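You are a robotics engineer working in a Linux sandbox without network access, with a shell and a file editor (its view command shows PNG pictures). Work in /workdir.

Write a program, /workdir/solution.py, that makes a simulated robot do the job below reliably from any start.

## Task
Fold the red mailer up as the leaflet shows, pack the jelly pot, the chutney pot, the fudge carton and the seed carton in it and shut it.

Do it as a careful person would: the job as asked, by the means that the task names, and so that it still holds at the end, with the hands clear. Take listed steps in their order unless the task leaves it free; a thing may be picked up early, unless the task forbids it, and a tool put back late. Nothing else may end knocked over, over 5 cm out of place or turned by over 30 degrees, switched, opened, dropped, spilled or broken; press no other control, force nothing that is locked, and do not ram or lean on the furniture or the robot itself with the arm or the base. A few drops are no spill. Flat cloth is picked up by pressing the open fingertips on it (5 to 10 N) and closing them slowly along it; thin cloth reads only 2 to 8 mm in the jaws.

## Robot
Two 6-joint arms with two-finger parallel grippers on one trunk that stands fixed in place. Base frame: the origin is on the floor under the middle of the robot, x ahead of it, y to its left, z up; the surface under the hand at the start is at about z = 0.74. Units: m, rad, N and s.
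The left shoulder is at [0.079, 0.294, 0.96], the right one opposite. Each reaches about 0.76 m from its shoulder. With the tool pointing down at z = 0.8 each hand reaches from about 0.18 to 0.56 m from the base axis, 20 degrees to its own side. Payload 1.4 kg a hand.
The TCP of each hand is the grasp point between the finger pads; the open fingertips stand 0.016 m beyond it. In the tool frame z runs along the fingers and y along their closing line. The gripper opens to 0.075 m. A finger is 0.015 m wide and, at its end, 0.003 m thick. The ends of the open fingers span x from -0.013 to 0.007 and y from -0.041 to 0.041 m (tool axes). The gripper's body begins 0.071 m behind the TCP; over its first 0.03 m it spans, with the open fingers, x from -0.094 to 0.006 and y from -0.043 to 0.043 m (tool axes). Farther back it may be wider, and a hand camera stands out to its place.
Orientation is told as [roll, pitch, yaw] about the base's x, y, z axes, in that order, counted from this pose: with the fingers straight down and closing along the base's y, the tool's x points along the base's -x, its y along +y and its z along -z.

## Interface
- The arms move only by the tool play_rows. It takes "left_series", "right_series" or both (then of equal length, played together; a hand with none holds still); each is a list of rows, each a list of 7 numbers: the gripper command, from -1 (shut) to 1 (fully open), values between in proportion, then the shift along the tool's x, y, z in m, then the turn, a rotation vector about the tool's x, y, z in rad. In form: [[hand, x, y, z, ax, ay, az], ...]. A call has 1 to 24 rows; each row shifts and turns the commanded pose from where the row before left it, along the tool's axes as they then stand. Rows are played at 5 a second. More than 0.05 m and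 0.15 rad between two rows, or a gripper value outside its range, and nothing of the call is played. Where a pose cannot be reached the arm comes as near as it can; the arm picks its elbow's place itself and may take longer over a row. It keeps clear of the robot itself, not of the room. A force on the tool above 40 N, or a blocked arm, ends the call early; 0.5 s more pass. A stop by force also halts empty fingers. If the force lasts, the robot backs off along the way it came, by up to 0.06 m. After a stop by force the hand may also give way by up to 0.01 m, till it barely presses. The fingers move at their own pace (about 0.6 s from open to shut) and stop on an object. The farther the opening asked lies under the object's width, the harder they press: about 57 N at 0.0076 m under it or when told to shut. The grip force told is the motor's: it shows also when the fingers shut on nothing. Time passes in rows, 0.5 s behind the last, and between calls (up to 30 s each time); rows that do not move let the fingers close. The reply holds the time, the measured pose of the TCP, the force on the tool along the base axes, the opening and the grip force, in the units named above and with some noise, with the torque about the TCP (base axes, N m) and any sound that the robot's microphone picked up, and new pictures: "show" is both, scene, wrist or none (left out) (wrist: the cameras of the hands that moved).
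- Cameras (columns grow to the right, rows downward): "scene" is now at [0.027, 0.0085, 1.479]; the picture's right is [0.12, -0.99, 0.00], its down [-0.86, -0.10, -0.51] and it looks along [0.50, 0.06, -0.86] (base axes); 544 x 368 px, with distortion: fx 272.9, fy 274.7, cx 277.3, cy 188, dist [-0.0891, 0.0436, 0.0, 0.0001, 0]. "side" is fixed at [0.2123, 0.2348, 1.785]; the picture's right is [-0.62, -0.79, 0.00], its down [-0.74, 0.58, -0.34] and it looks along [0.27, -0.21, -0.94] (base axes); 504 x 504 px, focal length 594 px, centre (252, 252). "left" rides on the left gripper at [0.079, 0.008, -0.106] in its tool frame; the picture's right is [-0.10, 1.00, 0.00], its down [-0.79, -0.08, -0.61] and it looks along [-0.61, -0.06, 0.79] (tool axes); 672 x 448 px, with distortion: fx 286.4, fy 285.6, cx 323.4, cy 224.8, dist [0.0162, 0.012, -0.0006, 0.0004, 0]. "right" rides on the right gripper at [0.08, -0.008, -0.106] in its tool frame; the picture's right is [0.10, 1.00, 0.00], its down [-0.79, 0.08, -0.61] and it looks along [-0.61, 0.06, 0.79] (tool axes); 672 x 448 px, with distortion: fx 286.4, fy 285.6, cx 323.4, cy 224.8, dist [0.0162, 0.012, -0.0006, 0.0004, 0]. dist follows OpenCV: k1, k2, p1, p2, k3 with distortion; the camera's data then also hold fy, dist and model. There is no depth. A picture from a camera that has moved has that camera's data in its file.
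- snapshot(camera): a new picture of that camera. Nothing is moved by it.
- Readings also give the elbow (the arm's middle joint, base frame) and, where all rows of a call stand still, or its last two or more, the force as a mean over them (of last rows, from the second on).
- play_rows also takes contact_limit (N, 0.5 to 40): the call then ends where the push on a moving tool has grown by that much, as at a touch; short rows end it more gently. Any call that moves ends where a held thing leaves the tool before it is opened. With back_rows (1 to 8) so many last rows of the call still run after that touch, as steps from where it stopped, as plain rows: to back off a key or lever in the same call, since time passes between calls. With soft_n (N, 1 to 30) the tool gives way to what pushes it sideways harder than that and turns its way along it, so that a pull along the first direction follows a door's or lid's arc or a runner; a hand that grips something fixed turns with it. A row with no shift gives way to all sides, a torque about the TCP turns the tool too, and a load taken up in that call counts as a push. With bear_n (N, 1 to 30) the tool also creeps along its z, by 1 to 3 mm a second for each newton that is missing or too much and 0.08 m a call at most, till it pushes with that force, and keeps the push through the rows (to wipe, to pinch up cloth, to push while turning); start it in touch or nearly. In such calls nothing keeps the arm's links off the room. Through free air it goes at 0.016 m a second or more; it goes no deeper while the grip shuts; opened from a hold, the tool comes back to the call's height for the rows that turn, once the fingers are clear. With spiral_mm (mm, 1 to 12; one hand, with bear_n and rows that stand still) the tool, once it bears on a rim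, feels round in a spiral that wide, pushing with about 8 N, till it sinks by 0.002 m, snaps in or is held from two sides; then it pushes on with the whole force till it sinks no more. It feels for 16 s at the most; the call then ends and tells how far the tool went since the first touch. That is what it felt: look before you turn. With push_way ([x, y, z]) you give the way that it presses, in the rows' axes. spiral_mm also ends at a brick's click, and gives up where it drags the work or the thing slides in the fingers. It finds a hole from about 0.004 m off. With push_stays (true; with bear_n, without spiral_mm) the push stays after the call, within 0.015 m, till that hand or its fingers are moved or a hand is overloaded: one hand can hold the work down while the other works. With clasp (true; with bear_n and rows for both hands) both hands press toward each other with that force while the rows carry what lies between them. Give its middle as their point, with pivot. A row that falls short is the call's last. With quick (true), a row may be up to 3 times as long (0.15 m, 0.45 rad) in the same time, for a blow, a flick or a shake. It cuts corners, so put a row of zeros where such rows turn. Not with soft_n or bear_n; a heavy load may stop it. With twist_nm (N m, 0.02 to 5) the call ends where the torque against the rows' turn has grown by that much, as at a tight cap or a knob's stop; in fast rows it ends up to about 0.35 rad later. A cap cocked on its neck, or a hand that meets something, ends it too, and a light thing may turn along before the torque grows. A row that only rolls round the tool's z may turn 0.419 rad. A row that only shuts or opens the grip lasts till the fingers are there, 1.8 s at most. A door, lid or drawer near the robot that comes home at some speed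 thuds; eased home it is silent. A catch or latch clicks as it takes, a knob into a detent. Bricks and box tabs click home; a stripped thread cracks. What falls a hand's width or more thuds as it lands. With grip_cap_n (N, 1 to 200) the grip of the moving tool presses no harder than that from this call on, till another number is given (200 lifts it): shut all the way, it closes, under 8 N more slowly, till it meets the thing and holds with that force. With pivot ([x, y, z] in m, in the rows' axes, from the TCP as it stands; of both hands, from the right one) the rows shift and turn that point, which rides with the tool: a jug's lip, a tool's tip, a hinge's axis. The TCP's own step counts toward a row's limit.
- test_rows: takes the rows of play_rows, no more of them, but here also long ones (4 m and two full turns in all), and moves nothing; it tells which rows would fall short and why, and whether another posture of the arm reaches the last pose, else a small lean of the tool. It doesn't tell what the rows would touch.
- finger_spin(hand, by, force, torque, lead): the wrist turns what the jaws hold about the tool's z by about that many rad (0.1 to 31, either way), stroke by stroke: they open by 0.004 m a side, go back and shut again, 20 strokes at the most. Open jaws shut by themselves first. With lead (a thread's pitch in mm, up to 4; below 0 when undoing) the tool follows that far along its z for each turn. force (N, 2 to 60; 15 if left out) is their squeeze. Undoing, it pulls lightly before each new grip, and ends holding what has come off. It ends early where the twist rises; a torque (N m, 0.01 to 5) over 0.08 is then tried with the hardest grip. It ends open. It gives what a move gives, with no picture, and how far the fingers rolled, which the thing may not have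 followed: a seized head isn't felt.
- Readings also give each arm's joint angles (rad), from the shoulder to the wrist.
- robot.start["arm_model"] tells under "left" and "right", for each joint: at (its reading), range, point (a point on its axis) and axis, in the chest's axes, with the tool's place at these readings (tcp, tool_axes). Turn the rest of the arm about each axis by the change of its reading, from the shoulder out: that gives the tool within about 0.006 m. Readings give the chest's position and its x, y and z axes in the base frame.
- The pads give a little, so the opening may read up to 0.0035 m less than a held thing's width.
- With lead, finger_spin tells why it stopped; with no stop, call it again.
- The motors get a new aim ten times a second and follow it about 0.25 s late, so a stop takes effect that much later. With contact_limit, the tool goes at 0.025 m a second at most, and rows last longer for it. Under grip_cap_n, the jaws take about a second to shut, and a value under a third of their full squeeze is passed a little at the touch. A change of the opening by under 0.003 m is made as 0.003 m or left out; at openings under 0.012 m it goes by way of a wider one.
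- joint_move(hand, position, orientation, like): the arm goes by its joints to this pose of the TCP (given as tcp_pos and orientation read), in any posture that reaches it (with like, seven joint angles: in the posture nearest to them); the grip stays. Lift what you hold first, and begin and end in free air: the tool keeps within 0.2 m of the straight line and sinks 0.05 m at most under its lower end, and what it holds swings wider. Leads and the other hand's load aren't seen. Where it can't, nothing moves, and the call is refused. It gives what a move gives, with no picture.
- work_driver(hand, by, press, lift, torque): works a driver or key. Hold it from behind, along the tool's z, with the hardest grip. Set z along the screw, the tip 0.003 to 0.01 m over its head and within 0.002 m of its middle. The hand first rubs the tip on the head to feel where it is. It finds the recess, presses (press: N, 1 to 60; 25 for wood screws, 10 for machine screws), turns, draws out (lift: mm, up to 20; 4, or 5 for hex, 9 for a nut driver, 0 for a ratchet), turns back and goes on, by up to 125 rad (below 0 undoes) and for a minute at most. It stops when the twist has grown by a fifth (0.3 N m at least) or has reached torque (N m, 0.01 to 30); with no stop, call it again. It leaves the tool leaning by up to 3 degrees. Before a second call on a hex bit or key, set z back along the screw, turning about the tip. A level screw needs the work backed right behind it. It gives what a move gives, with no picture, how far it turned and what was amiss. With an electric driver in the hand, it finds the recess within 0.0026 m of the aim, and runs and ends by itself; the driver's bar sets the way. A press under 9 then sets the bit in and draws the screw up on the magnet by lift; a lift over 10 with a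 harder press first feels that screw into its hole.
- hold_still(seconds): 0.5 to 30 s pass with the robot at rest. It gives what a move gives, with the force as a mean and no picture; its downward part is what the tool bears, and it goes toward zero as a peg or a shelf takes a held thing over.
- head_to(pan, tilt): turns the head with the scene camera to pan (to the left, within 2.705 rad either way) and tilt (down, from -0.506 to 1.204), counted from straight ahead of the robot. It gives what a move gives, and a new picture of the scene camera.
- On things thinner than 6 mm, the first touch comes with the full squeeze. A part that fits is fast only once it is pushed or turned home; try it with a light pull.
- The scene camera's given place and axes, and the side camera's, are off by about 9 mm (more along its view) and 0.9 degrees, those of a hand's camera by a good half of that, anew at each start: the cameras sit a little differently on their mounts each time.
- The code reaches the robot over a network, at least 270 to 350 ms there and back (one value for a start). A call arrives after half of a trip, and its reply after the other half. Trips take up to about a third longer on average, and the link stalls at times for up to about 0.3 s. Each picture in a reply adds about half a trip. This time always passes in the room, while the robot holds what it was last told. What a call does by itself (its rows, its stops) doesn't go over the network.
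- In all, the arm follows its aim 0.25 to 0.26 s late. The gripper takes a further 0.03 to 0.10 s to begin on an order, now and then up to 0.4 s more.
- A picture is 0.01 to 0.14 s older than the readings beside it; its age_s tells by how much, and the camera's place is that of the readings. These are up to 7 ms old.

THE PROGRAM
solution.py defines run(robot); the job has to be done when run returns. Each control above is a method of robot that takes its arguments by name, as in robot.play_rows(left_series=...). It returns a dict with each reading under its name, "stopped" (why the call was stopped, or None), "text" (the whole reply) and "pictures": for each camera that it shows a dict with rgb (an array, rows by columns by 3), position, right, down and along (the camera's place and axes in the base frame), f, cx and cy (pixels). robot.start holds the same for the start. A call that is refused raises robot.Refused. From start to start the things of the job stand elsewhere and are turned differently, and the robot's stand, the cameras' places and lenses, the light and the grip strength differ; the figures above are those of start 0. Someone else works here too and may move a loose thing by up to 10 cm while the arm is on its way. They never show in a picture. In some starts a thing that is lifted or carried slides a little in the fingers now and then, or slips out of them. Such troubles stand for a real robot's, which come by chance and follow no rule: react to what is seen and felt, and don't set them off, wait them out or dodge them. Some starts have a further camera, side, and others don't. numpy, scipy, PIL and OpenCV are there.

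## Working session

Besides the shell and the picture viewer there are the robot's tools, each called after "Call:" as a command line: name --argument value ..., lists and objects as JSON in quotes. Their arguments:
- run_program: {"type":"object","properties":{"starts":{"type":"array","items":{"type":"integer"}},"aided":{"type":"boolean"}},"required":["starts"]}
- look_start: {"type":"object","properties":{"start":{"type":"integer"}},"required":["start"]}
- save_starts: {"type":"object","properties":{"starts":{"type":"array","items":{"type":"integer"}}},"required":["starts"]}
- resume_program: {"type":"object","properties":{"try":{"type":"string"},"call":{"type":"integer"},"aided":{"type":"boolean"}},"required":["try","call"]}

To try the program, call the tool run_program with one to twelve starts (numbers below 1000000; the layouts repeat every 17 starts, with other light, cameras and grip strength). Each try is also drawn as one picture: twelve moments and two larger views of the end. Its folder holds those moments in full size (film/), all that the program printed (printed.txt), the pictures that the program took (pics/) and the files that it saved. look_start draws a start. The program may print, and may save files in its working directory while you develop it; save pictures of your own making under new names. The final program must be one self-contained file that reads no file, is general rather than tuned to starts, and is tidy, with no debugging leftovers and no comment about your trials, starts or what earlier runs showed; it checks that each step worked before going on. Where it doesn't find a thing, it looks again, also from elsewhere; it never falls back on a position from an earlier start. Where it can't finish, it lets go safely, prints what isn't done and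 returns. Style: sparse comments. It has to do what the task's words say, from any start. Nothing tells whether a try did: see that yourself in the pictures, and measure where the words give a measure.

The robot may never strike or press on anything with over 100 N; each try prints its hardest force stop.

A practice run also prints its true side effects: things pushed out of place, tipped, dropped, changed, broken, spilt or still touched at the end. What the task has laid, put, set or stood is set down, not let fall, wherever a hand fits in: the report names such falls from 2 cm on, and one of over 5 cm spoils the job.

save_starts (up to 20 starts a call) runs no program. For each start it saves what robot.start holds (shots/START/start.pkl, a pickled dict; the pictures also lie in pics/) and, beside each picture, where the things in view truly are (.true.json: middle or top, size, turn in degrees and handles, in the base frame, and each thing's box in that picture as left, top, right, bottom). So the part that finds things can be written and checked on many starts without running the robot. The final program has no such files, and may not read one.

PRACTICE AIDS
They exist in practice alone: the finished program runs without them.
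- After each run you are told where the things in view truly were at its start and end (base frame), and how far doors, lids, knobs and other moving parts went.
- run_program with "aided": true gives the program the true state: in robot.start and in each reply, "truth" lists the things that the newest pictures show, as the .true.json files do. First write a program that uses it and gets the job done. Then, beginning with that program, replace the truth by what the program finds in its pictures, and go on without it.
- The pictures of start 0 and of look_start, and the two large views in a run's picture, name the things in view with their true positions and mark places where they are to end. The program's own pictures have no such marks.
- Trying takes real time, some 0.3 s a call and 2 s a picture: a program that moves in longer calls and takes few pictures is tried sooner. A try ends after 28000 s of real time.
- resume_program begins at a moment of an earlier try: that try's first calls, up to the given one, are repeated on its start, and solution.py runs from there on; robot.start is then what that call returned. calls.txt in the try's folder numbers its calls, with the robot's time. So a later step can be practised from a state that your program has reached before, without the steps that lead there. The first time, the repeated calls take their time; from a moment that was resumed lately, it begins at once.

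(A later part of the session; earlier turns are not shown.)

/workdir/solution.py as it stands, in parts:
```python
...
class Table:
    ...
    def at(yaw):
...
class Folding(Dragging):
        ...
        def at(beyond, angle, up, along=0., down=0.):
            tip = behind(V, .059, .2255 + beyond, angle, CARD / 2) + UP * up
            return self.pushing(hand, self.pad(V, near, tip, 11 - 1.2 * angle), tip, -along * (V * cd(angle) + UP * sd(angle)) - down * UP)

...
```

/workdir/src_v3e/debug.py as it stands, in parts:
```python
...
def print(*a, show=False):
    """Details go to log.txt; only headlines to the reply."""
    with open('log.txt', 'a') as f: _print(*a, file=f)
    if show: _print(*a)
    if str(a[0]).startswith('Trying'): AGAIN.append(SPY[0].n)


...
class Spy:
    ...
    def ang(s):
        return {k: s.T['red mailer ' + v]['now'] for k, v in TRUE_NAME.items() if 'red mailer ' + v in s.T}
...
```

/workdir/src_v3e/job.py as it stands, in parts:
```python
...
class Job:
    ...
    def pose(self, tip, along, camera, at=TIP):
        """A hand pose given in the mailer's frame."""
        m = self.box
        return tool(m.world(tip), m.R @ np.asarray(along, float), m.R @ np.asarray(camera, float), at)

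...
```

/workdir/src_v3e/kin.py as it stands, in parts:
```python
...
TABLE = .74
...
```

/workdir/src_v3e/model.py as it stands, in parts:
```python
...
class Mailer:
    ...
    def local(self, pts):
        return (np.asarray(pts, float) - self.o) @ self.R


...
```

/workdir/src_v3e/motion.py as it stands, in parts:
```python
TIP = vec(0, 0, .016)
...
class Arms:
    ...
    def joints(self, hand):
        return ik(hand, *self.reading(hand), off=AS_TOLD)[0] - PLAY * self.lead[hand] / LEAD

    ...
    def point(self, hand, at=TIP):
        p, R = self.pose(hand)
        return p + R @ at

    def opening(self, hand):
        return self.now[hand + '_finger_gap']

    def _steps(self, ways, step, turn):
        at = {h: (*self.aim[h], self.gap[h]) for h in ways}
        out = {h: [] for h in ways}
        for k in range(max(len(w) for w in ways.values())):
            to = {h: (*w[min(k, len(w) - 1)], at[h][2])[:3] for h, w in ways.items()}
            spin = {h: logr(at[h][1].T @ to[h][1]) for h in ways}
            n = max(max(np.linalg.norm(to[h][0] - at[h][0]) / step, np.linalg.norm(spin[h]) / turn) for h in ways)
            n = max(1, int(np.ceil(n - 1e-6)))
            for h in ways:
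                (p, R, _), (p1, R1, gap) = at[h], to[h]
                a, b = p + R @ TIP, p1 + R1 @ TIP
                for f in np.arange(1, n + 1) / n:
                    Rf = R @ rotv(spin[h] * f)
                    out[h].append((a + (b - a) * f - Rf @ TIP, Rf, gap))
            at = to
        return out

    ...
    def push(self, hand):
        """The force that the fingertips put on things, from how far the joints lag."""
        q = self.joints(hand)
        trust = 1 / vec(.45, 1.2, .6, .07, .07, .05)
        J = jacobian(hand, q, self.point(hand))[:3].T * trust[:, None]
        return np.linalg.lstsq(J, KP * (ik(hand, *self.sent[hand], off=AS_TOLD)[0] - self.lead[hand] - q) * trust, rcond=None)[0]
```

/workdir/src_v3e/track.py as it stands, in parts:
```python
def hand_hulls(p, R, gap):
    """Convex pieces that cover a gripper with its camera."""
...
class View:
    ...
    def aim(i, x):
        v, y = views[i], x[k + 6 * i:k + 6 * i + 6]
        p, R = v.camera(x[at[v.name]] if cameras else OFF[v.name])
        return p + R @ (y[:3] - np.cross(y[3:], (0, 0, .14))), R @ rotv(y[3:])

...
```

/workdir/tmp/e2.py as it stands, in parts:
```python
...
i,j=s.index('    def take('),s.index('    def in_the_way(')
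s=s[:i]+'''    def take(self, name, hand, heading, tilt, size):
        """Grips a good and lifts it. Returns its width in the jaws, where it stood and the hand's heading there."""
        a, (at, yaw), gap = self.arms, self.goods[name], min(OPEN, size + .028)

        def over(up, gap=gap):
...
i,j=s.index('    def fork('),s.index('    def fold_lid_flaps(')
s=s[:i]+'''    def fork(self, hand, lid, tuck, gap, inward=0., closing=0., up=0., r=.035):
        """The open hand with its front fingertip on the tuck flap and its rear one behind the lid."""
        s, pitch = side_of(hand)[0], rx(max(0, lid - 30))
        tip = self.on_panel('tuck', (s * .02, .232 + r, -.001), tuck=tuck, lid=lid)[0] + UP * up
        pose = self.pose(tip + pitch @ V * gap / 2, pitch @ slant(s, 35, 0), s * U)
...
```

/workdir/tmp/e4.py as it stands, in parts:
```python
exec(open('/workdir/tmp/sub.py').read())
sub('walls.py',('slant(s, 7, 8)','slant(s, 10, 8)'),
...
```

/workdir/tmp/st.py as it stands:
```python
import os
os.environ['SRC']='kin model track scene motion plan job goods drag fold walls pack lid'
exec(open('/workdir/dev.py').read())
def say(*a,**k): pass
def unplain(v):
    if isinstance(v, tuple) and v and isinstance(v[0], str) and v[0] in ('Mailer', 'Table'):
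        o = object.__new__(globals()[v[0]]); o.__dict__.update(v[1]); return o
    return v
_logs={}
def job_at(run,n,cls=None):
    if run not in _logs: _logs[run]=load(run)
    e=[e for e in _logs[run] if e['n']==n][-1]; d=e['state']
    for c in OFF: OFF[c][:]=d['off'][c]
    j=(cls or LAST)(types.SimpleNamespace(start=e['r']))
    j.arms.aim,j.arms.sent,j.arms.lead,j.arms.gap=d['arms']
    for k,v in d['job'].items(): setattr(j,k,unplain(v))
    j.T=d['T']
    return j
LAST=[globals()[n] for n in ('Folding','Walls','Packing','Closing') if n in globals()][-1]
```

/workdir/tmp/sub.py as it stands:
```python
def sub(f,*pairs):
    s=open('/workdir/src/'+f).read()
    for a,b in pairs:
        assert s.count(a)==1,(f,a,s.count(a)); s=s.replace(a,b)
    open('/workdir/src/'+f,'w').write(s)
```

```bash
cd /workdir && cat src/walls.py
```

```text
def side_of(hand):
    """With the lid away from the robot: the sign of u on this hand's side, and that side's letter."""
    return (-1, 'L') if hand == 'left' else (1, 'R')


def slant(s, lean, forward):
    """Fingers that come from the mailer's side s and from its front, by these angles."""
    return -s * U * np.tan(np.radians(lean)) + V * np.tan(np.radians(forward)) - UP


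def from_behind(stroke, angle):
    """A stroke from the last of its stages on that is well short of a flap at this angle."""
    return stroke[max(0, sum(stage[0] < angle - 32 for stage in stroke) - 1):]


# A stroke at an ear: its angle, and the slant of the fingers there.
BACK_EAR_OUT = ((-25, 48, 0), (5, 48, 0), (30, 48, 10), (60, 48, 25), (80, 48, 40), (95, 48, 45))
BACK_EAR_IN = ((20, 45, 35), (45, 40, 32), (70, 35, 28), (90, 30, 28), (112, 25, 28), (133, 20, 28), (152, 20, 28))
FRONT_EAR = ((-45, 30, 15), (-20, 30, 15), (0, 30, 15), (22, 30, 12), (45, 30, 8), (68, 28, 5), (90, 25, 3), (112, 22, 0), (133, 20, 0), (152, 20, 0))


HOME = vec(.405, 0, TABLE)


class Walls(Folding):
    """Turns the ears in and rolls the side walls over them, with the lid away from the robot."""

    def pinch(self, hand, part, tip, along, camera, force=6, gap=.045):
        """Takes hold of an upright part from above and presses the mailer down by it."""
        if self.holds.get(OTHER[hand]) in ('front', 'ear'):
            self.aside(OTHER[hand])
        self.approach(hand, lambda: (*self.pose(tip + UP * .05, along, camera), gap))
        a, at = self.arms, self.pose(tip, along, camera)
        a.move(hand, self.pose(tip + UP * .045, along, camera))
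        a.settle(hand)
        a.move(hand, at, step=.02)
        self.holds[hand] = part
        a.move(hand, *[(*at, g) for g in (.012, .012, 0, 0, 0)], self.finger(hand, tip, along, camera, -UP * force))
        say(self, 'pinch', [hand])  #D
        self.check_hold(hand)

    def check_hold(self, hand):
        if not .0008 < self.arms.opening(hand) < .013:
            raise Mishap(f'the {hand} hand has no hold')

    def hold_front(self, hand):
        s, _ = side_of(hand)
        if self.holds.get(hand) != 'front':
            u, z, lean, gap = (.048, .04, 45, .03) if self.packed else (.055, .027, 33, .045)
            self.pinch(hand, 'front', vec(s * u, -.0605, z), slant(s, lean, 0), s * U, 6.5, gap)
            self.look(dict(front=89))

    def hold_ear(self, hand):
        """Takes a back ear and stands the back wall upright by it; a leaning wall's ear would block the side wall."""
        s, letter = side_of(hand)

        def grip(back):
            tip, _ = self.on_panel('bear' + letter, (s * .136, .087, CARD / 2), back=back, **{'bear' + letter: 90})
            return tip, rx(back - 90) @ slant(s, 0, 49), -V

        if self.holds.get(hand) != 'ear':
            self.aside(OTHER[hand])
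            self.pinch(hand, 'ear', *grip(min(self.box.ang['back'], 82)), force=0)
            self.arms.move(hand, self.finger(hand, *grip(91.5), -UP * 10), step=.01, turn=.06)
            say(self, 'ear held', [hand])  #D
            self.look(dict(back=90))
        if self.box.ang['back'] + self.box.ang['lid'] > 87:
            self.lean_lid(OTHER[hand])

    def hold_side(self, hand):
        if self.holds.get(hand) != 'side':
            self.pinch(hand, 'side', vec(side_of(hand)[0] * .0995, -.01, .032), slant(0, 0, 28), -V, force=8)
            self.look()

    def turn(self):
        """Takes the mailer by its front wall and turns its lid away from the robot."""
        a, hand = self.arms, 'left' if cd(self.box.yaw) > 0 else 'right'
        s, _ = side_of(hand)
        tip, turn, way = vec(0, -.061, .027), (slant(s, 18, 0), s * U), []
        self.aside()
        self.pinch(hand, 'front', tip, *turn, force=0)
        m = self.box
        for f in np.linspace(0, 1, 9):
            self.box = m.moved(*(HOME - m.o)[:2] * f ** 3, f * wrap(-90 - m.yaw, 180))
            way.append(self.pose(tip + UP * .002, *turn))
        try:
            a.move(hand, *way, self.pose(tip, *turn), turn=.08)
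        finally:
            closing = a.pose(hand)[1] @ way[0][1].T
            yaw = m.yaw + np.degrees(np.arctan2(closing[1, 0], closing[0, 0]))
            self.box = Mailer((*(a.point(hand) - rz(yaw) @ tip)[:2], TABLE), yaw, m.ang)
        say(self, 'turned', [hand])  #D
        self.aside()

    def face_robot(self, within=.02, **angles):
        self.until(lambda: np.linalg.norm((self.box.o - HOME)[:2] * (1, .6)) < within and abs(wrap(self.box.yaw + 90, 180)) < 400 * within,
                   self.turn, 'the mailer does not come into place', angles)

    def keep_in_place(self):
        if not self.holds:
            self.face_robot(.03)

    def ear(self, hand, name, camera, stroke, seconds):
        a, (s, _), t = self.arms, side_of(hand), 1 if name[0] == 'b' else -1
        self.keep_in_place()
        self.hold_front(OTHER[hand])
        stages = [(angle, slant(s, lean, forward), camera) for angle, lean, forward in from_behind(stroke, self.box.ang[name])]

        def beside(stage, r, z):
            return self.at_flap(hand, name, (s * (.1 + r), t * (.059 + z)), *stage)

        self.travel(hand, beside(stages[0], .08, .05))
        a.move(hand, beside(stages[0], .075, .025), beside(stages[0], .035, .025))
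        a.settle(hand)
        self.bend(hand, name, (s * .135, t * .084), 1.7, stages[1:], seconds)
        last = next(stage for stage in stages if stage[0] > stages[-1][0] / 2 - 22)
        p, R, _ = beside(last, .075, .06)
        a.move(hand, beside(last, .06, .035), (p, R), (p + self.box.R @ vec(s * .035, 0, .01), R), step=.02)

    def ears(self):
        self.face_robot(front=86, back=77)
        for hand in ('right', 'left'):
            s, letter = side_of(hand)
            for name, least, camera, stroke, seconds in (('bear' + letter, 36, -V, BACK_EAR_OUT, 2), ('bear' + letter, 76, s * U, BACK_EAR_IN, 5),
                                                         ('fear' + letter, 76, s * U, FRONT_EAR, 5)):
                self.fold(name, least, lambda: self.ear(hand, name, camera, stroke, seconds), {name: .57 * stroke[-1][0]})

    def lean_lid(self, hand):
        """Leans the lid back, out of the way of the side flaps. It pushes near the held ear, or the mailer would swing."""
        a, (s, _) = self.arms, side_of(hand)

        def at(angle, r=.145):
            return self.finger(hand, vec(-s * .05, .0575 + r * sd(angle), .06 + r * cd(angle)), slant(s, 45, 38), s * U / 2 - V)

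        self.travel(hand, at(-25, .16))
        a.move(hand, *[at(x) for x in (-12, 0, 19, 38)], step=.02)
        self.wait(3)
        say(self, 'leant')  #D
        a.move(hand, at(20), at(0), at(-15, .16), step=.025)
        self.look(dict(lid=-14))
        if self.box.ang['back'] + self.box.ang['lid'] > 87:
            raise Mishap('the lid does not lean back')

    def tipped(self, pose, out, angle):
        """A holding hand's pose with the mailer's side `out` raised by that angle."""
        m = self.box
        turn, pivot = rotv(m.R @ np.cross(out, UP) * np.radians(angle)), m.world(-out * .16)
        return pivot + turn @ (pose[0] - pivot) + UP * .004, turn @ pose[1]

    def bent(self, letter):
        return max(0, self.box.ang['top' + letter] + self.box.ang['inner' + letter])

    def inner_finger(self, hand, tip, tilt, gap, force=0 * U, forward=28):
        return self.pushing(hand, self.pad(side_of(hand)[0] * U, -V, tip, tilt, gap, forward, -1), tip, force)

    def raise_side(self, hand):
        """Stands a side flap up. The holding hand tips the mailer a little, so that a finger gets under the flap."""
        a, holder, (s, letter) = self.arms, OTHER[hand], side_of(hand)
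        out, bent = s * U, self.bent(letter)

        def low(u, z=.011):
            return self.inner_finger(hand, out * u + UP * z, 48, 0, forward=10)

        self.travel(hand, low(.25, .04))
        a.move(hand, low(.245))
        a.settle(hand)
        if self.box.ang['outer' + letter] < 18:
            down, level = a.aim[holder], a.pose(holder)
            a.move(holder, level, *[self.tipped(level, out, 5.5)] * 2, step=.01)
            say(self, 'tipped')  #D
            try:
                a.move(hand, low(.205), step=.012)
            finally:
                a.move(holder, level, down, step=.01)
            say(self, 'down')  #D
            self.look({'outer' + letter: 7})
        a.move(hand, *[self.inner_finger(hand, behind(out, .103, .1 - bent / 4000, x * (1 + bent / 270), .005), 48 - x / 20, x / 90 * .04,
                                         1.3 * (UP * cd(x) - out * sd(x)), 10 + x / 5) for x in range(15, 91, 15)], step=.012)
        self.look({'outer' + letter: 85, **({} if bent > 15 else {'top' + letter: 8, 'inner' + letter: 7})})
        say(self, 'upright', [hand])  #D

    def raise_side_again(self, hand):
        """Stands up a side wall that has sprung open."""
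        s, letter = side_of(hand)

        def at(angle, r=.05, force=0.):
            tip = behind(s * U, .103, r, angle, .003)
            return self.pushing(hand, self.pad(s * U, -V, tip, min(55, 69 - .45 * angle), OPEN, 10 + angle / 5), tip, force * (UP * cd(angle) - s * U * sd(angle)))

        start = min(self.box.ang['outer' + letter], 50) - 10
        p, R, gap = at(start)
        self.travel(hand, (p - R[:, 2] * .07, R, gap))
        self.arms.move(hand, *[at(start + f * (90 - start), force=3.5 * f) for f in np.linspace(0, 1, 5)], step=.012)
        self.look({'outer' + letter: 90})
        say(self, 'upright', [hand])  #D

    def roll_side(self, hand):
        """Rolls the inner wall over with one finger and squeezes it against the outer wall. True if the two met."""
        a, (s, letter) = self.arms, side_of(hand)
        out, bent = s * U, self.bent(letter)

        def rolled(bend, tilt, gap, push):
            tip = (out * (.103 - .0068 * sd(bend / 2) - .038 * sd(bend) + .003 * cd(bend))
                   + UP * (.0597 + .0068 * cd(bend / 2) + .038 * cd(bend) + .003 * sd(bend)))
            return self.inner_finger(hand, tip, tilt, gap, -push * UP * sd(bend) - out * max(push * cd(bend), 3.5 * (bent > 50)))

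        def astride(z, tilt, gap, force=0 * U):
            tip = out * .1045 + UP * z
            return self.pushing(hand, self.pad(out, -V, tip, tilt, gap, 28), tip, force)

        a.move(hand, *[rolled(*x) for x in ((22, 42, .055, 3), (45, 40, .06, 3), (68, 35, .06, 3), (90, 30, .058, 3),
                                            (112, 18, .049, 4), (135, 6, .04, 6)) if x[0] > min(bent - 25, 80)], step=.008)
        say(self, 'rolled', [hand])  #D
        for down in (3, 6, 9):
            a.move(hand, astride(.024, 0, .032, -UP * down), *[astride(.016, 0, .028, -UP * down)] * 2, step=.006)
            say(self, 'deep', [hand])  #D
            u, _, z = self.box.local(a.point(hand))
            if z < .018 and s * u < .11:
                break
        else:
            raise Mishap('the inner wall does not go down')
        self.holds[hand] = 'side'
        for tilt, gap in ((0, .028), (4, .022), (9, .016), (9, .011), (4, 0), (0, 0)):
            a.move(hand, *[astride(.013, tilt, gap)] * 2)
            say(self, f'{tilt} {gap}', [hand])  #D
        p, R = a.pose(hand)
        with suppress(Mishap):
            a.move(hand, *[(*loaded(hand, p, R, p, self.box.R @ unit(slant(0, 0, 18)) * 22), 0)] * 3, step=.008, grip_cap_n=10)
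        self.wait(2)
        say(self, 'dragged', [hand])  #D
        squeezed = .005 < a.opening(hand) < .012
        self.let_go(hand, .075)
        return squeezed

    def seat(self, hand):
        """Presses the tabs home. True if the wall's top bore the push."""
        s, _ = side_of(hand)
        self.press(hand, vec(s * .0945, -.008, .0625), slant(s, 10, 8), s * U, force=21)
        self.wait(1)
        say(self, 'seated', [hand])  #D
        height = self.box.local(self.arms.point(hand))[2]
        self.let_go(hand, .1 - height)
        return height > .05

    def side_wall(self, hand, hold):
        a, (_, letter) = self.arms, side_of(hand)
        clicks, presses, names = a.clicks, [], [panel + letter for panel in ('outer', 'top', 'inner')]
        shut, sprung = dict(zip(names, (90, 82, 98))), dict(zip(names, (58, 38, 66)))

        def stands():
            return a.clicks > clicks or (names[1] in self.known and self.box.ang[names[0]] > 74)

        def roll():
            self.keep_in_place()
            hold(OTHER[hand])
            if not stands():
                if names[1] in self.known:
                    del self.known[names[1]], self.known[names[2]]
                    self.look(sprung)
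                (self.raise_side if self.bent(letter) < 60 else self.raise_side_again)(hand)
                if self.box.ang[names[0]] < 72 or abs(self.box.local(a.point(hand))[0]) > .143:
                    raise Mishap('the side flap has not come up')
                squeezed = self.roll_side(hand)
                self.look(shut, sprung)
                if squeezed and self.box.ang[names[0]] > 74:
                    self.known.update(zip(names[1:], (86, 94)))
                say(self, 'let go', [hand])  #D
            if stands():
                presses.append(self.seat(hand))

        self.until(lambda: stands() and (a.clicks > clicks or sum(presses) > 1), roll, 'a side wall does not lock', shut, sprung, tries=5)
        self.known.update(zip(names, (89.6, 86, 94)), **dict.fromkeys(('front', 'back', 'fear' + letter, 'bear' + letter), 89.4))

    def side_walls(self):
        self.side_wall('left', self.hold_ear)
        self.side_wall('right', self.hold_side)
```

```bash
cd /workdir && cat src/lid.py src/main.py; cat mkfinal.sh
```

```text
def coming(s, azimuth, tilt):
    """Fingers and camera of a hand that comes from the mailer's side s (azimuth 0) or from its front (90)."""
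    out = s * U * cd(azimuth) - V * sd(azimuth)
    return leaning(out, tilt), out


# A stroke at a wing: its angle, and the azimuth that the fingers come from.
WING = ((-24, -12), (0, -14), (25, -9), (50, 4), (75, 20), (100, 37), (125, 52), (152, 66))


class Closing(Packing):
    def tuck_grip(self, hand, lid=0, tuck=0, out=0., down=0):
        s, _ = side_of(hand)
        along = vec(-s * sd(38), -cd(38), 0)
        tip, _ = self.on_panel('tuck', (s * .028, .256, CARD / 2), lid=lid, tuck=tuck)
        along = rx(90 + max(lid + tuck, 4 * (lid < 0))) @ along
        return self.pushing(hand, self.pose(tip - along * out, along, s * U), tip, vec(0, sd(lid) * .8, -1) * down)

    def hold_tuck(self, hand):
        """Takes the lid by its tuck flap and holds it upright."""
        a = self.arms

        def grip(out=0.):
            return self.tuck_grip(hand, self.box.ang['lid'], self.box.ang['tuck'], out)

        if self.holds.get(hand) == 'tuck':
            return
        if self.holds.get(OTHER[hand]) == 'tuck':
            self.aside(OTHER[hand])
            self.look(dict(lid=-10))
        self.approach(hand, lambda: (*grip(.05), .05))
        a.move(hand, grip(.047))
        a.settle(hand)
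        a.move(hand, grip(), step=.02)
        self.holds[hand] = 'tuck'
        a.move(hand, *[(*grip(), gap) for gap in (.012, .012, 0, 0, 0)], self.tuck_grip(hand, down=5), step=.02)
        self.look(dict(lid=0, tuck=0))
        say(self, 'tuck held', [hand])  #D
        self.check_hold(hand)

    def wing(self, hand):
        a, (s, letter) = self.arms, side_of(hand)
        name = 'wing' + letter
        self.keep_in_place()
        self.hold_tuck(OTHER[hand])
        stages = [(angle, *coming(s, azimuth, 50)) for angle, azimuth in from_behind(WING, self.box.ang[name])]

        def beside(stage, r):
            return self.at_flap(hand, name, (s * (.092 + r), .183), *stage)

        self.travel(hand, beside(stages[0], .066))
        a.move(hand, beside(stages[0], .037))
        a.settle(hand)
        felt = self.bend(hand, name, (s * .129, .183), 3.2, stages[1:], 5)
        if np.mean([felt.get(angle, 0) for angle in (75, 100, 125)]) > 1.5:
            self.known[name] = 94
        a.move(hand, beside((55, *coming(s, 8, 50)), .05), beside((50, *coming(s, 5, 50)), .1), step=.02)

    def turn_tuck(self, hand='right'):
        """Turns the held tuck flap over; the lid leans back to add to what the wrist can turn."""
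        a = self.arms
        self.keep_in_place()
        self.hold_tuck(hand)
        self.hold_front(OTHER[hand])
        for lid, tuck in ((0, 30), (-8, 65), (-22, 97), (-35, 112), (-45, 124)):
            a.move(hand, self.tuck_grip(hand, lid, tuck, down=2))
            say(self, f'turn {lid} {tuck}', [hand])  #D
        self.wait(6)
        a.move(hand, *[self.tuck_grip(hand, lid, tuck, down=1) for lid, tuck in ((-30, 105), (-10, 84), (3, 74))])
        say(self, 'back', [hand])  #D
        self.let_go(hand, .05)

    def fork(self, hand, lid, tuck, gap, inward=0., closing=0., up=0., r=.035):
        """The open hand with its front fingertip on the tuck flap and its rear one behind the lid."""
        s, pitch = side_of(hand)[0], rx(max(0, lid - 30))
        tip = self.on_panel('tuck', (s * .02, .232 + r, -.001), tuck=tuck, lid=lid)[0] + UP * up
        pose = self.pose(tip + pitch @ V * gap / 2, pitch @ slant(s, 35, 0), s * U)
        return self.pushing(hand, (*pose, gap), tip, rx(lid) @ vec(0, -closing, -inward))

    def in_fork(self, hand):
        """The angles of the lid and the tuck flap, as the fingertips that lie on them tell them."""
        a = self.arms
        front, rear = sorted((self.box.local(a.point(hand, TIP + (.005, y * a.opening(hand), 0))) for y in (-.5, .5)), key=lambda p: p[1])

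        def angle(tip, hinge, **angles):
            _, v, z = tip - self.on_panel('lid', (0, hinge, CARD / 2), **angles)[0]
            return np.degrees(np.arctan2(-v, z) + CARD / 2 / np.hypot(v, z))

        lid = angle(rear, .1172)
        tuck = (angle(front, .232, lid=lid) - lid) % 360
        say(self, f'fork {lid:.0f} {tuck:.0f} {np.round(front * 1e3)}', [hand])  #D
        if a.opening(hand) > a.gap[hand] + .006:
            raise Mishap('the tuck flap has sprung out of the fingers')
        return lid, tuck

    def wedge(self, hand):
        """Bends the tuck flap well over and wedges it and the lid between the fingers."""
        a = self.arms

        def over(up):
            return self.fork(hand, self.box.ang['lid'], self.box.ang['tuck'], .055, up=up, r=.04)

        self.approach(hand, lambda: over(.04))
        a.move(hand, over(.012))
        a.settle(hand)
        a.move(hand, over(0), step=.01)
        for lid, *stage in ((0, 85, .053, 2.5), (0, 100, .053, 4.5), (0, 100, .035, 4.5), (0, 114, .035, 6.5), (15, 114, .035, 6, 1), (30, 114, .035, 5, 2)):
            a.move(hand, *[self.fork(hand, max(lid, self.box.ang['lid']), *stage)] * 2, step=.01)
            self.in_fork(hand)  #D
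        if self.in_fork(hand)[1] < 114:
            a.move(hand, *[(*a.aim[hand], .031)] * 3)

    def swing_lid(self, hand):
        """Swings the wedged lid down till the tuck flap is behind the front wall."""
        a, m, (start, tuck), closing = self.arms, self.box, self.in_fork(hand), 2.
        (p, R), tip, hinge = a.pose(hand), a.point(hand), m.world(self.on_panel('lid', (0, .1172, CARD / 2))[0])
        if not 105 < tuck < 150:
            raise Mishap('the tuck flap is not wedged')
        for lid in np.linspace(start, 72, 6)[[1, 2, 3, 4, 5, 5]]:
            turn = m.R @ rx(lid - start) @ m.R.T
            goal = hinge + turn @ (tip - hinge)
            a.move(hand, *[self.pushing(hand, (hinge + turn @ (p - hinge), turn @ R), m.local(goal), rx(lid) @ vec(0, -closing, -2))] * 2, step=.01)
            closing = np.clip(closing - .8 * a.lacking(hand, goal) @ m.R @ rx(lid) @ V, 0, 4.5)
            self.in_fork(hand)  #D
        if self.in_fork(hand)[0] < 64:
            raise Mishap('the lid does not come down')

    def on_lid(self, hand, z, force=0., u=.05):
        s, _ = side_of(hand)
        return self.finger(hand, vec(s * u, -.02, z), *coming(s, 15, 45), -UP * force)

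    def shut(self, hand='right'):
        a, other = self.arms, OTHER[hand]
        self.keep_in_place()
        self.travel(other, self.on_lid(other, .13, u=.17))
        self.wedge(hand)
        self.swing_lid(hand)
        a.move(other, self.on_lid(other, .115), self.on_lid(other, .08, 3), step=.015)
        say(self, 'over')  #D
        p, R = a.pose(hand)
        a.move(hand, (p - R[:, 2] * .005, R, .04), (p - R[:, 2] * .08, R), step=.012)
        a.trail[hand] = []
        say(self, 'out')  #D
        for z, f in ((.07, 4), (.061, 5), (.061, 10)):
            a.move(other, *[self.on_lid(other, z, f)] * 2, step=.01)
            say(self, f'press {f}', [other])  #D
        self.wait(4)
        a.move(other, self.on_lid(other, .065), self.on_lid(other, .12), self.on_lid(other, .13, u=.17), step=.02)
        a.trail[other] = []
        self.aside(hand)

    def fold_lid_flaps(self):
        for hand in ('right', 'left'):
            name = 'wing' + side_of(hand)[1]
            self.fold(name, 84, lambda: self.wing(hand), {name: 92})
        self.fold('tuck', 60, self.turn_tuck, dict(lid=0, tuck=68))

    def shut_lid(self):
        self.until(lambda: self.box.ang['lid'] > 84, self.shut, 'the lid does not stay shut',
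                   dict(lid=90, tuck=90), dict(lid=53, tuck=60), dict(lid=20, tuck=70), dict(lid=60, tuck=0))
        self.aside()


def run(robot):
    job = Closing(robot)
    steps = [('find the mailer', job.calibrate), ('move the goods out of the way', job.make_room),
             ('bring the blank into place', job.drag), ('raise the front and back walls', job.end_walls),
             ('turn the ears in', job.ears), ('fold the side walls', job.side_walls), ('pack the goods', job.pack_all),
             ('fold the wings and the tuck flap', job.fold_lid_flaps), ('shut the lid', job.shut_lid)]
    for k, (_, step) in enumerate(steps):
        try:
            step()
        except Exception as trouble:
            with suppress(Exception):
                job.withdraw()
            print(f'Stopped: {trouble}. Not done: ' + '; '.join(what for what, _ in steps[k:]) + '.')
            return
    print('The mailer is folded, packed and shut.')
#!/bin/bash
cd /workdir/src; cat kin.py model.py track.py scene.py motion.py plan.py job.py goods.py drag.py fold.py walls.py pack.py lid.py main.py | grep -v '  #D$' > ../solution.py; cd ..; python3 -m py_compile solution.py
```

```bash
cd /workdir && cat > tmp/h35.py <<'E'
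exec(open('/workdir/tmp/st.py').read())
run=sys.argv[1]; hand=sys.argv[2]
for n in range(int(sys.argv[3]),int(sys.argv[4])+1):
    try: j=job_at(run,n)
    except Exception as ex: print(n,ex); continue
    e=[e for e in _logs[run] if e['n']==n][-1]
    a=j.arms
    p,R=a.pose(hand)
    pts=np.vstack(hand_hulls(p,R,a.opening(hand)))
    print(n,e['call'][:9],np.round(j.box.local(a.point(hand))*1e3),'aim',np.round(j.box.local(a.aim[hand][0]+a.aim[hand][1]@TIP)*1e3),'F',e['r'][hand+'_contact_force'],'push',np.round(a.push(hand),1),'low',round((pts[:,2].min()-TABLE)*1e3),'q',np.round(np.degrees(a.joints(hand))), e['r'].get('stopped') and e['r']['stopped'][:60])
print({k:round(v) for k,v in j.box.ang.items()})
E
python3 tmp/h35.py 068_start35 left 378 386; python3 tmp/h35.py 068_start35 left 402 407
```

```text
378 play_rows [-543. -166.  221.] aim [-543. -163.  220.] F [1.7, 0.6, -1.8] push [ 0.1 -0.   0.8] low 219 q [-54.   4. 101.  63.  94.   5.] None
379 snapshot [-543. -166.  221.] aim [-543. -163.  220.] F [1.7, 0.6, -1.8] push [ 0.1 -0.   0.8] low 219 q [-54.   4. 101.  63.  94.   5.] None
380 snapshot [-545. -165.  221.] aim [-545. -162.  220.] F [1.7, 0.6, -1.8] push [ 0.1 -0.   0.8] low 219 q [-54.   4. 101.  63.  94.   5.] None
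381 play_rows [-170.  113.   37.] aim [-170.  111.   37.] F [-5.4, -0.7, 1.6] push [ 0.  -0.2 -0. ] low 35 q [ 0. 67. 58. 54. 44. -2.] None
382 play_rows [-154.   92.    6.] aim [-130.   85.   19.] F [-1.6, -0.8, 0.4] push [  2.3 -13.  -10. ] low 4 q [ 2. 66. 68. 44. 43.  1.] stopped in row 3 (left hand): the force on the tool passed i
383 play_rows [-170.  114.   39.] aim [-170.  113.   37.] F [-9.0, -1.6, 2.1] push [0.2 0.4 1.3] low 37 q [ 0. 66. 58. 54. 45. -2.] None
384 play_rows [-172.  113.   42.] aim [-170.  114.   49.] F [1.7, 1.1, -0.7] push [0.2 0.1 1.3] low 40 q [ 1. 66. 58. 56. 46. -2.] None
385 play_rows [-171.  113.   42.] aim [-172.  113.   42.] F [4.0, 1.2, -0.9] push [-0.1  0.3  0.3] low 40 q [ 1. 66. 58. 55. 46. -2.] None
386 play_rows [-171.  113.   42.] aim [-172.  113.   42.] F [3.4, 0.5, -0.8] push [-0.1  0.3  0.3] low 40 q [ 1. 66. 58. 55. 46. -2.] None
{'base': 0, 'front': 89, 'back': 72, 'lid': 10, 'tuck': 0, 'fearR': 100, 'bearR': 92, 'outerR': 0, 'topR': 0, 'innerR': 0, 'wingR': 0, 'fearL': -12, 'bearL': 0, 'outerL': 0, 'topL': 0, 'innerL': 0, 'wingL': 0}
402 snapshot [-535. -179.  223.] aim [-536. -176.  220.] F [1.9, 2.1, 0.3] push [ 0.1  0.4 -0.6] low 222 q [-54.   3. 101.  63.  94.   4.] None
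403 play_rows [-168.  114.   46.] aim [-170.  111.   37.] F [-4.7, -0.8, 1.6] push [-0.   0.4  0.1] low 43 q [-0. 70. 50. 60. 43. -3.] None
404 play_rows [-127.   87.   23.] aim [-130.   85.   19.] F [7.9, 1.3, -3.6] push [-0.1  0.6  0.1] low 21 q [ 4. 64. 68. 43. 43.  4.] None
405 play_rows [-128.   85.   22.] aim [-130.   85.   19.] F [3.2, 0.6, -0.4] push [0.1 0.5 0.3] low 19 q [ 4. 64. 69. 43. 43.  4.] None
406 play_rows [-131.   85.   21.] aim [-130.   85.   19.] F [0.1, -0.9, 0.0] push [ 0.1 -0.5 -0.3] low 18 q [ 4. 64. 69. 43. 44.  4.] None
407 play_rows [-137.   65.   20.] aim [-134.   65.   25.] F [6.3, -0.1, -2.2] push [-0.7 -0.   0.4] low 18 q [ 3. 60. 76. 41. 44.  3.] None
{'base': 0, 'front': 89, 'back': 71, 'lid': 9, 'tuck': 0, 'fearR': 100, 'bearR': 92, 'outerR': 0, 'topR': 0, 'innerR': 0, 'wingR': 0, 'fearL': -14, 'bearL': 0, 'outerL': -1, 'topL': 0, 'innerL': 0, 'wingL': 0}
```

```bash
cd /workdir && python3 - <<'E'
exec(open('/workdir/tmp/sub.py').read())
sub('motion.py',
('''            n = max(max(np.linalg.norm(to[h][0] - at[h][0]) / step, np.linalg.norm(spin[h]) / turn) for h in ways)
''','''            low = any((p + R @ TIP)[2] < TABLE + .035 for p, R, _ in to.values())
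            most = min(step, .017) if low else step
            n = max(max(np.linalg.norm(to[h][0] - at[h][0]) / most, np.linalg.norm(spin[h]) / turn) for h in ways)
'''))
E
./mkfinal.sh && python3 tmp/undef.py; wc solution.py; cat src/kin.py src/model.py
```

```text
unused globals ['run']
unused methods []
unknown self attrs []
 2030 13249 98850 solution.py
import re
from contextlib import suppress

import numpy as np
import cv2
from scipy.spatial.transform import Rotation as Rot

R0 = np.diag([-1., 1., -1.])
SIDE = {'left': 1., 'right': -1.}
Q_LO = np.array([-2.583, -1.536, 0.035, -1.536, 0.035, -2.059])
Q_HI = np.array([3.019, 2.059, 3.054, 1.536, 3.107, 2.059])
# What the calibration finds: each camera's shift and turn on its mount, then its arm's errors (see fk).
OFF = {camera: np.zeros(18) for camera in ('left', 'right', 'scene')}
AS_TOLD = np.zeros(18)


def vec(*a):
    return np.array(a, float)


TABLE = .74
U, V, UP = np.eye(3)


def unit(v):
    v = np.asarray(v, float)
    return v / np.linalg.norm(v)


def rotv(v):
    return cv2.Rodrigues(np.asarray(v, float))[0]


def logr(R):
    return Rot.from_matrix(R).as_rotvec()


def rx(deg):
    return rotv([np.radians(deg), 0, 0])


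def rz(deg):
    return rotv([0, 0, np.radians(deg)])


def wrap(a, half=np.pi):
    return (a + half) % (2 * half) - half


def sag(q):
    """How far the arm's weight bends each joint beyond its reading."""
    _, q2, q3, q4, q5, _ = q.T
    fore = q2 + q3 - np.pi / 2
    a, b, c = np.sin(q2), np.cos(fore - .24), np.cos(fore + q4) * (.4 + .6 * np.sin(q5))
    return np.radians([0 * a, .44 * a + .38 * b - .15 * c, .22 * b + .68 * c, .14 * c, .55 * np.sin(fore + q4) * np.cos(q5), 0 * a]).T


def arm_errors(hand, off):
    """The joints' zeros, whether the arm sags, and the turn and shift of the whole arm."""
    off, soft = OFF[hand] if off is None else off, off is not AS_TOLD
    foot, R = vec(.06, .3 * SIDE[hand], .96), rotv(off[15:] + soft * np.radians([.1 * SIDE[hand], -.95, 0]))
    return off[6:12], soft, R, foot - R @ foot + off[12:15]


def fk(hand, q, links=False, off=None):
    """The TCP pose for joint angles (one set or many), and on request each joint's place and axis."""
    s, (zero, soft, R, t), out = SIDE[hand], arm_errors(hand, off), []
    q = q + zero + soft * sag(q + zero)
    pts = [(.06, .3 * s, .96), (.08, .3 * s, .96), (.08, .3 * s, 1.224), (.325, .3 * s, 1.284),
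           (.399, .3 * s, 1.284), (.399, .3 * s, 1.284)]
    axes = [(0, 0, -s), (0, 1, 0), (0, 1, 0), (0, 1, 0), (0, 0, s), (-s, 0, 0)]
    for p, (x, y, z), d in zip(np.array(pts), axes, (q - [0, 0, np.pi / 2, 0, np.pi / 2, 0]).T):
        K, at = np.array([[0, -z, y], [z, 0, -x], [-y, x, 0]]), R @ p + t
        R = R @ (np.eye(3) + np.sin(d)[..., None, None] * K + (1 - np.cos(d))[..., None, None] * (K @ K))
        t = at - R @ p
        out.append((R @ p + t, R @ vec(x, y, z)))
    pose = R @ vec(.5653, .3 * s, 1.24) + t, R @ np.array([[0, 0, 1.], [0, 1, 0], [-1, 0, 0]])
    return (*pose, out) if links else pose


def ik(hand, p, R, off=None):
    """Joint angles for a TCP pose and the least room left to a joint's end (rad, below 0: out of reach)."""
    s, (zero, soft, A, t) = SIDE[hand], arm_errors(hand, off)
    p, R = A.T @ (p - t), A.T @ R
    w = p + R @ vec(-.044, 0, -.1663) - vec(.06, .3 * s, .96)
    az = np.arctan2(w[1], w[0])
    T = rotv([0, 0, -az]) @ R
    z = T[:, 2]
    side = np.arcsin(np.clip(z[1], -1, 1))
    pitch = np.arctan2(-z[2], z[0])
    X = rotv([0, 0, -side]) @ rotv([0, -pitch, 0]) @ T[:, 1]
    roll = np.arctan2(X[2], X[1])
    r, h = np.hypot(w[0], w[1]) - .02 - .074 * np.cos(pitch), w[2] + .074 * np.sin(pitch)
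    a, b, d = .264, np.hypot(.245, .06), np.hypot(r, h)
    over = max(0., d - (a + b))
    d = min(d, a + b - 1e-9)
    q2 = np.arctan2(r, h) - np.arccos(np.clip((a * a + d * d - b * b) / (2 * a * d), -1, 1))
    q3 = np.pi - np.arccos(np.clip((a * a + b * b - d * d) / (2 * a * b), -1, 1)) + np.arctan2(.06, .245)
    q = vec(-s * az, q2, q3, pitch - q2 - q3 + np.pi / 2, np.pi / 2 + s * side, -s * roll)
    q = q - soft * sag(q - sag(q)) - zero
    room = min((q - Q_LO).min(), (Q_HI - q).min(), q[2] - .45 - 10 * over)
    return q, room


def jacobian(hand, q, point):
    links = fk(hand, q, True)[2]
    return np.array([np.r_[np.cross(a, point - o), a] for o, a in links]).T


KP = vec(80, 80, 80, 10, 10, 10)


def loaded(hand, p, R, point, force):
    """The command under which the soft arm stands at p, R while its point pushes with that force."""
    q = ik(hand, p, R)[0]
    return fk(hand, q + jacobian(hand, q, point)[:3].T @ force / KP)


# The mailer. Its frame: u to the right, v toward the lid, w up from the table.
CARD = .003


def _mirror(half):
    return half + [(-u, v) for u, v in reversed(half)]


def _panels():
    notch = [(10.5 * np.sin(a), -116.5 + 10.5 * np.cos(a)) for a in np.radians([15, 45, 70, 90])]
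    corner = [(62 + 25 * np.cos(a), 259.5 + 25 * np.sin(a)) for a in np.radians([0, 22, 45, 68, 90])]
    ear = [(100, 62.5), (149, 62.5), (154, 66), (154, 99.5), (128.5, 113.5), (100, 115.5)]
    out = {'base': (None, (0, 59), (-1, 0), _mirror([(103, -59), (103, 59)])),
           'front': ('base', (0, -59), (-1, 0), _mirror(notch + [(100, -116.5), (100, -59)])),
           'back': ('base', (0, 59), (1, 0), _mirror([(100, 59), (100, 117.2)])),
           'lid': ('back', (0, 117.2), (1, 0), _mirror([(92, 117.2), (92, 232)])),
           'tuck': ('lid', (0, 232), (1, 0), _mirror([(87, 232)] + corner))}
    for s, n in ((1, 'R'), (-1, 'L')):
        for name, parent, at, poly in (
                ('fear', 'front', 100, [(u, -v) for u, v in ear]),
                ('bear', 'back', 100, ear),
                ('outer', 'base', 103, [(103, -60.5), (161.2, -60.5), (161.2, 60.5), (103, 60.5)]),
                ('top', 'outer' + n, 161.2, [(161.2, -56.5), (168, -56.5), (168, 56.5), (161.2, 56.5)]),
                ('inner', 'top' + n, 168, [(168, -56), (222.5, -53.5), (222.5, 53.5), (168, 56)]),
                ('wing', 'lid', 92, [(92, 119.5), (102, 123), (112, 131), (122, 142), (133, 157), (140, 170),
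                                     (140, 208), (92, 225)])):
            out[name + n] = (parent, (s * at, 0), (0, -s), [(s * u, v) for u, v in poly])
    table = {}
    for name, (parent, at, axis, poly) in out.items():
        poly = np.array(poly, float) / 1000
        if cv2.contourArea(poly.astype(np.float32), True) < 0:
            poly = poly[::-1]
        table[name] = (parent, vec(at[0] / 1000, at[1] / 1000, CARD / 2), vec(*axis, 0), poly)
    return table


PANELS = _panels()
NAMES = list(PANELS)
SLOTS = [np.array([(s * .093, t * .019), (s * .098, t * .019), (s * .098, t * .043), (s * .093, t * .043)])
         for s in (1, -1) for t in (1, -1)]


def frames(ang):
    """Each panel's turn and shift from the flat blank, for hinge angles in degrees; the base can tip backward."""
    out = {}
    for name, (parent, at, axis, _) in PANELS.items():
        R, t = out.get(parent, (np.eye(3), np.zeros(3)))
        J = rotv(axis * np.radians(ang.get(name, 0.)))
        out[name] = (R @ J, t + R @ (at - J @ at))
    return out


def inside(poly, pts):
    a, b = poly, np.roll(poly, -1, 0)
    x, y = pts[:, :1], pts[:, 1:2]
    cross = ((a[:, 1] > y) != (b[:, 1] > y)) & (
        x < a[:, 0] + (y - a[:, 1]) * (b[:, 0] - a[:, 0]) / (b[:, 1] - a[:, 1] + 1e-12))
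    return cross.sum(1) % 2 == 1


def _edges(step=.004):
    """Points on the panels' edges: panel, the panel whose hinge it is (0 at a cut), place, outward normal."""
    rows = []
    loops = [(k, PANELS[n][3], 1) for k, n in enumerate(NAMES)]
    loops += [(0, p if cv2.contourArea(p.astype(np.float32), True) > 0 else p[::-1], -1) for p in SLOTS]
    for k, poly, sign in loops:
        for a, b in zip(poly, np.roll(poly, -1, 0)):
            size = np.linalg.norm(b - a)
            n = max(1, int(size / step))
            out = sign * vec(b[1] - a[1], a[0] - b[0]) / size
            for p in a + np.outer((np.arange(n) + .5) / n, b - a):
                across = [max(k, i) for i, name in enumerate(NAMES) if i != k and inside(PANELS[name][3], (p + .0007 * out)[None])[0]]
                if not (abs(p[0]) > .22 and .017 < abs(p[1]) < .045):
                    rows.append((k, max(across, default=0), *p, 0, *out, 0))
    rows = np.array(rows)
    return rows[:, 0].astype(int), rows[:, 1].astype(int), rows[:, 2:5], rows[:, 5:]


EDGE_PANEL, EDGE_HINGE, EDGE_AT, EDGE_OUT = _edges()


def carried_by(hinges):
    """Which panels turn with these hinges."""
    out = {}
    for name, (parent, *_) in PANELS.items():
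        out[name] = name in hinges or out.get(parent, False)
    return np.array(list(out.values()))


def first_hit(F, eye, pts, own):
    """How far along the line from the eye to each point (1: at it) another panel than its own is met."""
    hit = np.full(len(pts), np.inf)
    for k, name in enumerate(NAMES):
        R, t = F[name]
        e, P = R.T @ (eye - t), (pts - t) @ R
        f = (np.clip(e[2], .0002, CARD - .0002) - e[2]) / (P[:, 2] - e[2] + 1e-12)
        at, poly = e[:2] + f[:, None] * (P[:, :2] - e[:2]), PANELS[name][3]
        near = np.flatnonzero((f > 0) & (f < hit) & (own != k) & (at > poly.min(0)).all(1) & (at < poly.max(0)).all(1))
        if len(near):
            near = near[inside(poly, at[near])]
            hit[near] = f[near]
    return hit


class Mailer:
    def __init__(self, o, yaw, ang=None):
        self.o, self.yaw, self.ang = np.array(o, float), float(yaw), {**dict.fromkeys(NAMES, 0.), **(ang or {})}
        self.R = rz(self.yaw)

    def moved(self, x=0., y=0., yaw=0., **hinges):
        return Mailer(self.o + (x, y, 0), self.yaw + yaw, {k: a + hinges.get(k, 0.) for k, a in self.ang.items()})

    def world(self, pts):
        return self.o + np.asarray(pts, float) @ self.R.T

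    def local(self, pts):
        return (np.asarray(pts, float) - self.o) @ self.R


def place(F, panel, flat):
    R, t = np.array([F[n][0] for n in NAMES]), np.array([F[n][1] for n in NAMES])
    return np.einsum('nij,nj->ni', R[panel], flat) + t[panel]
```

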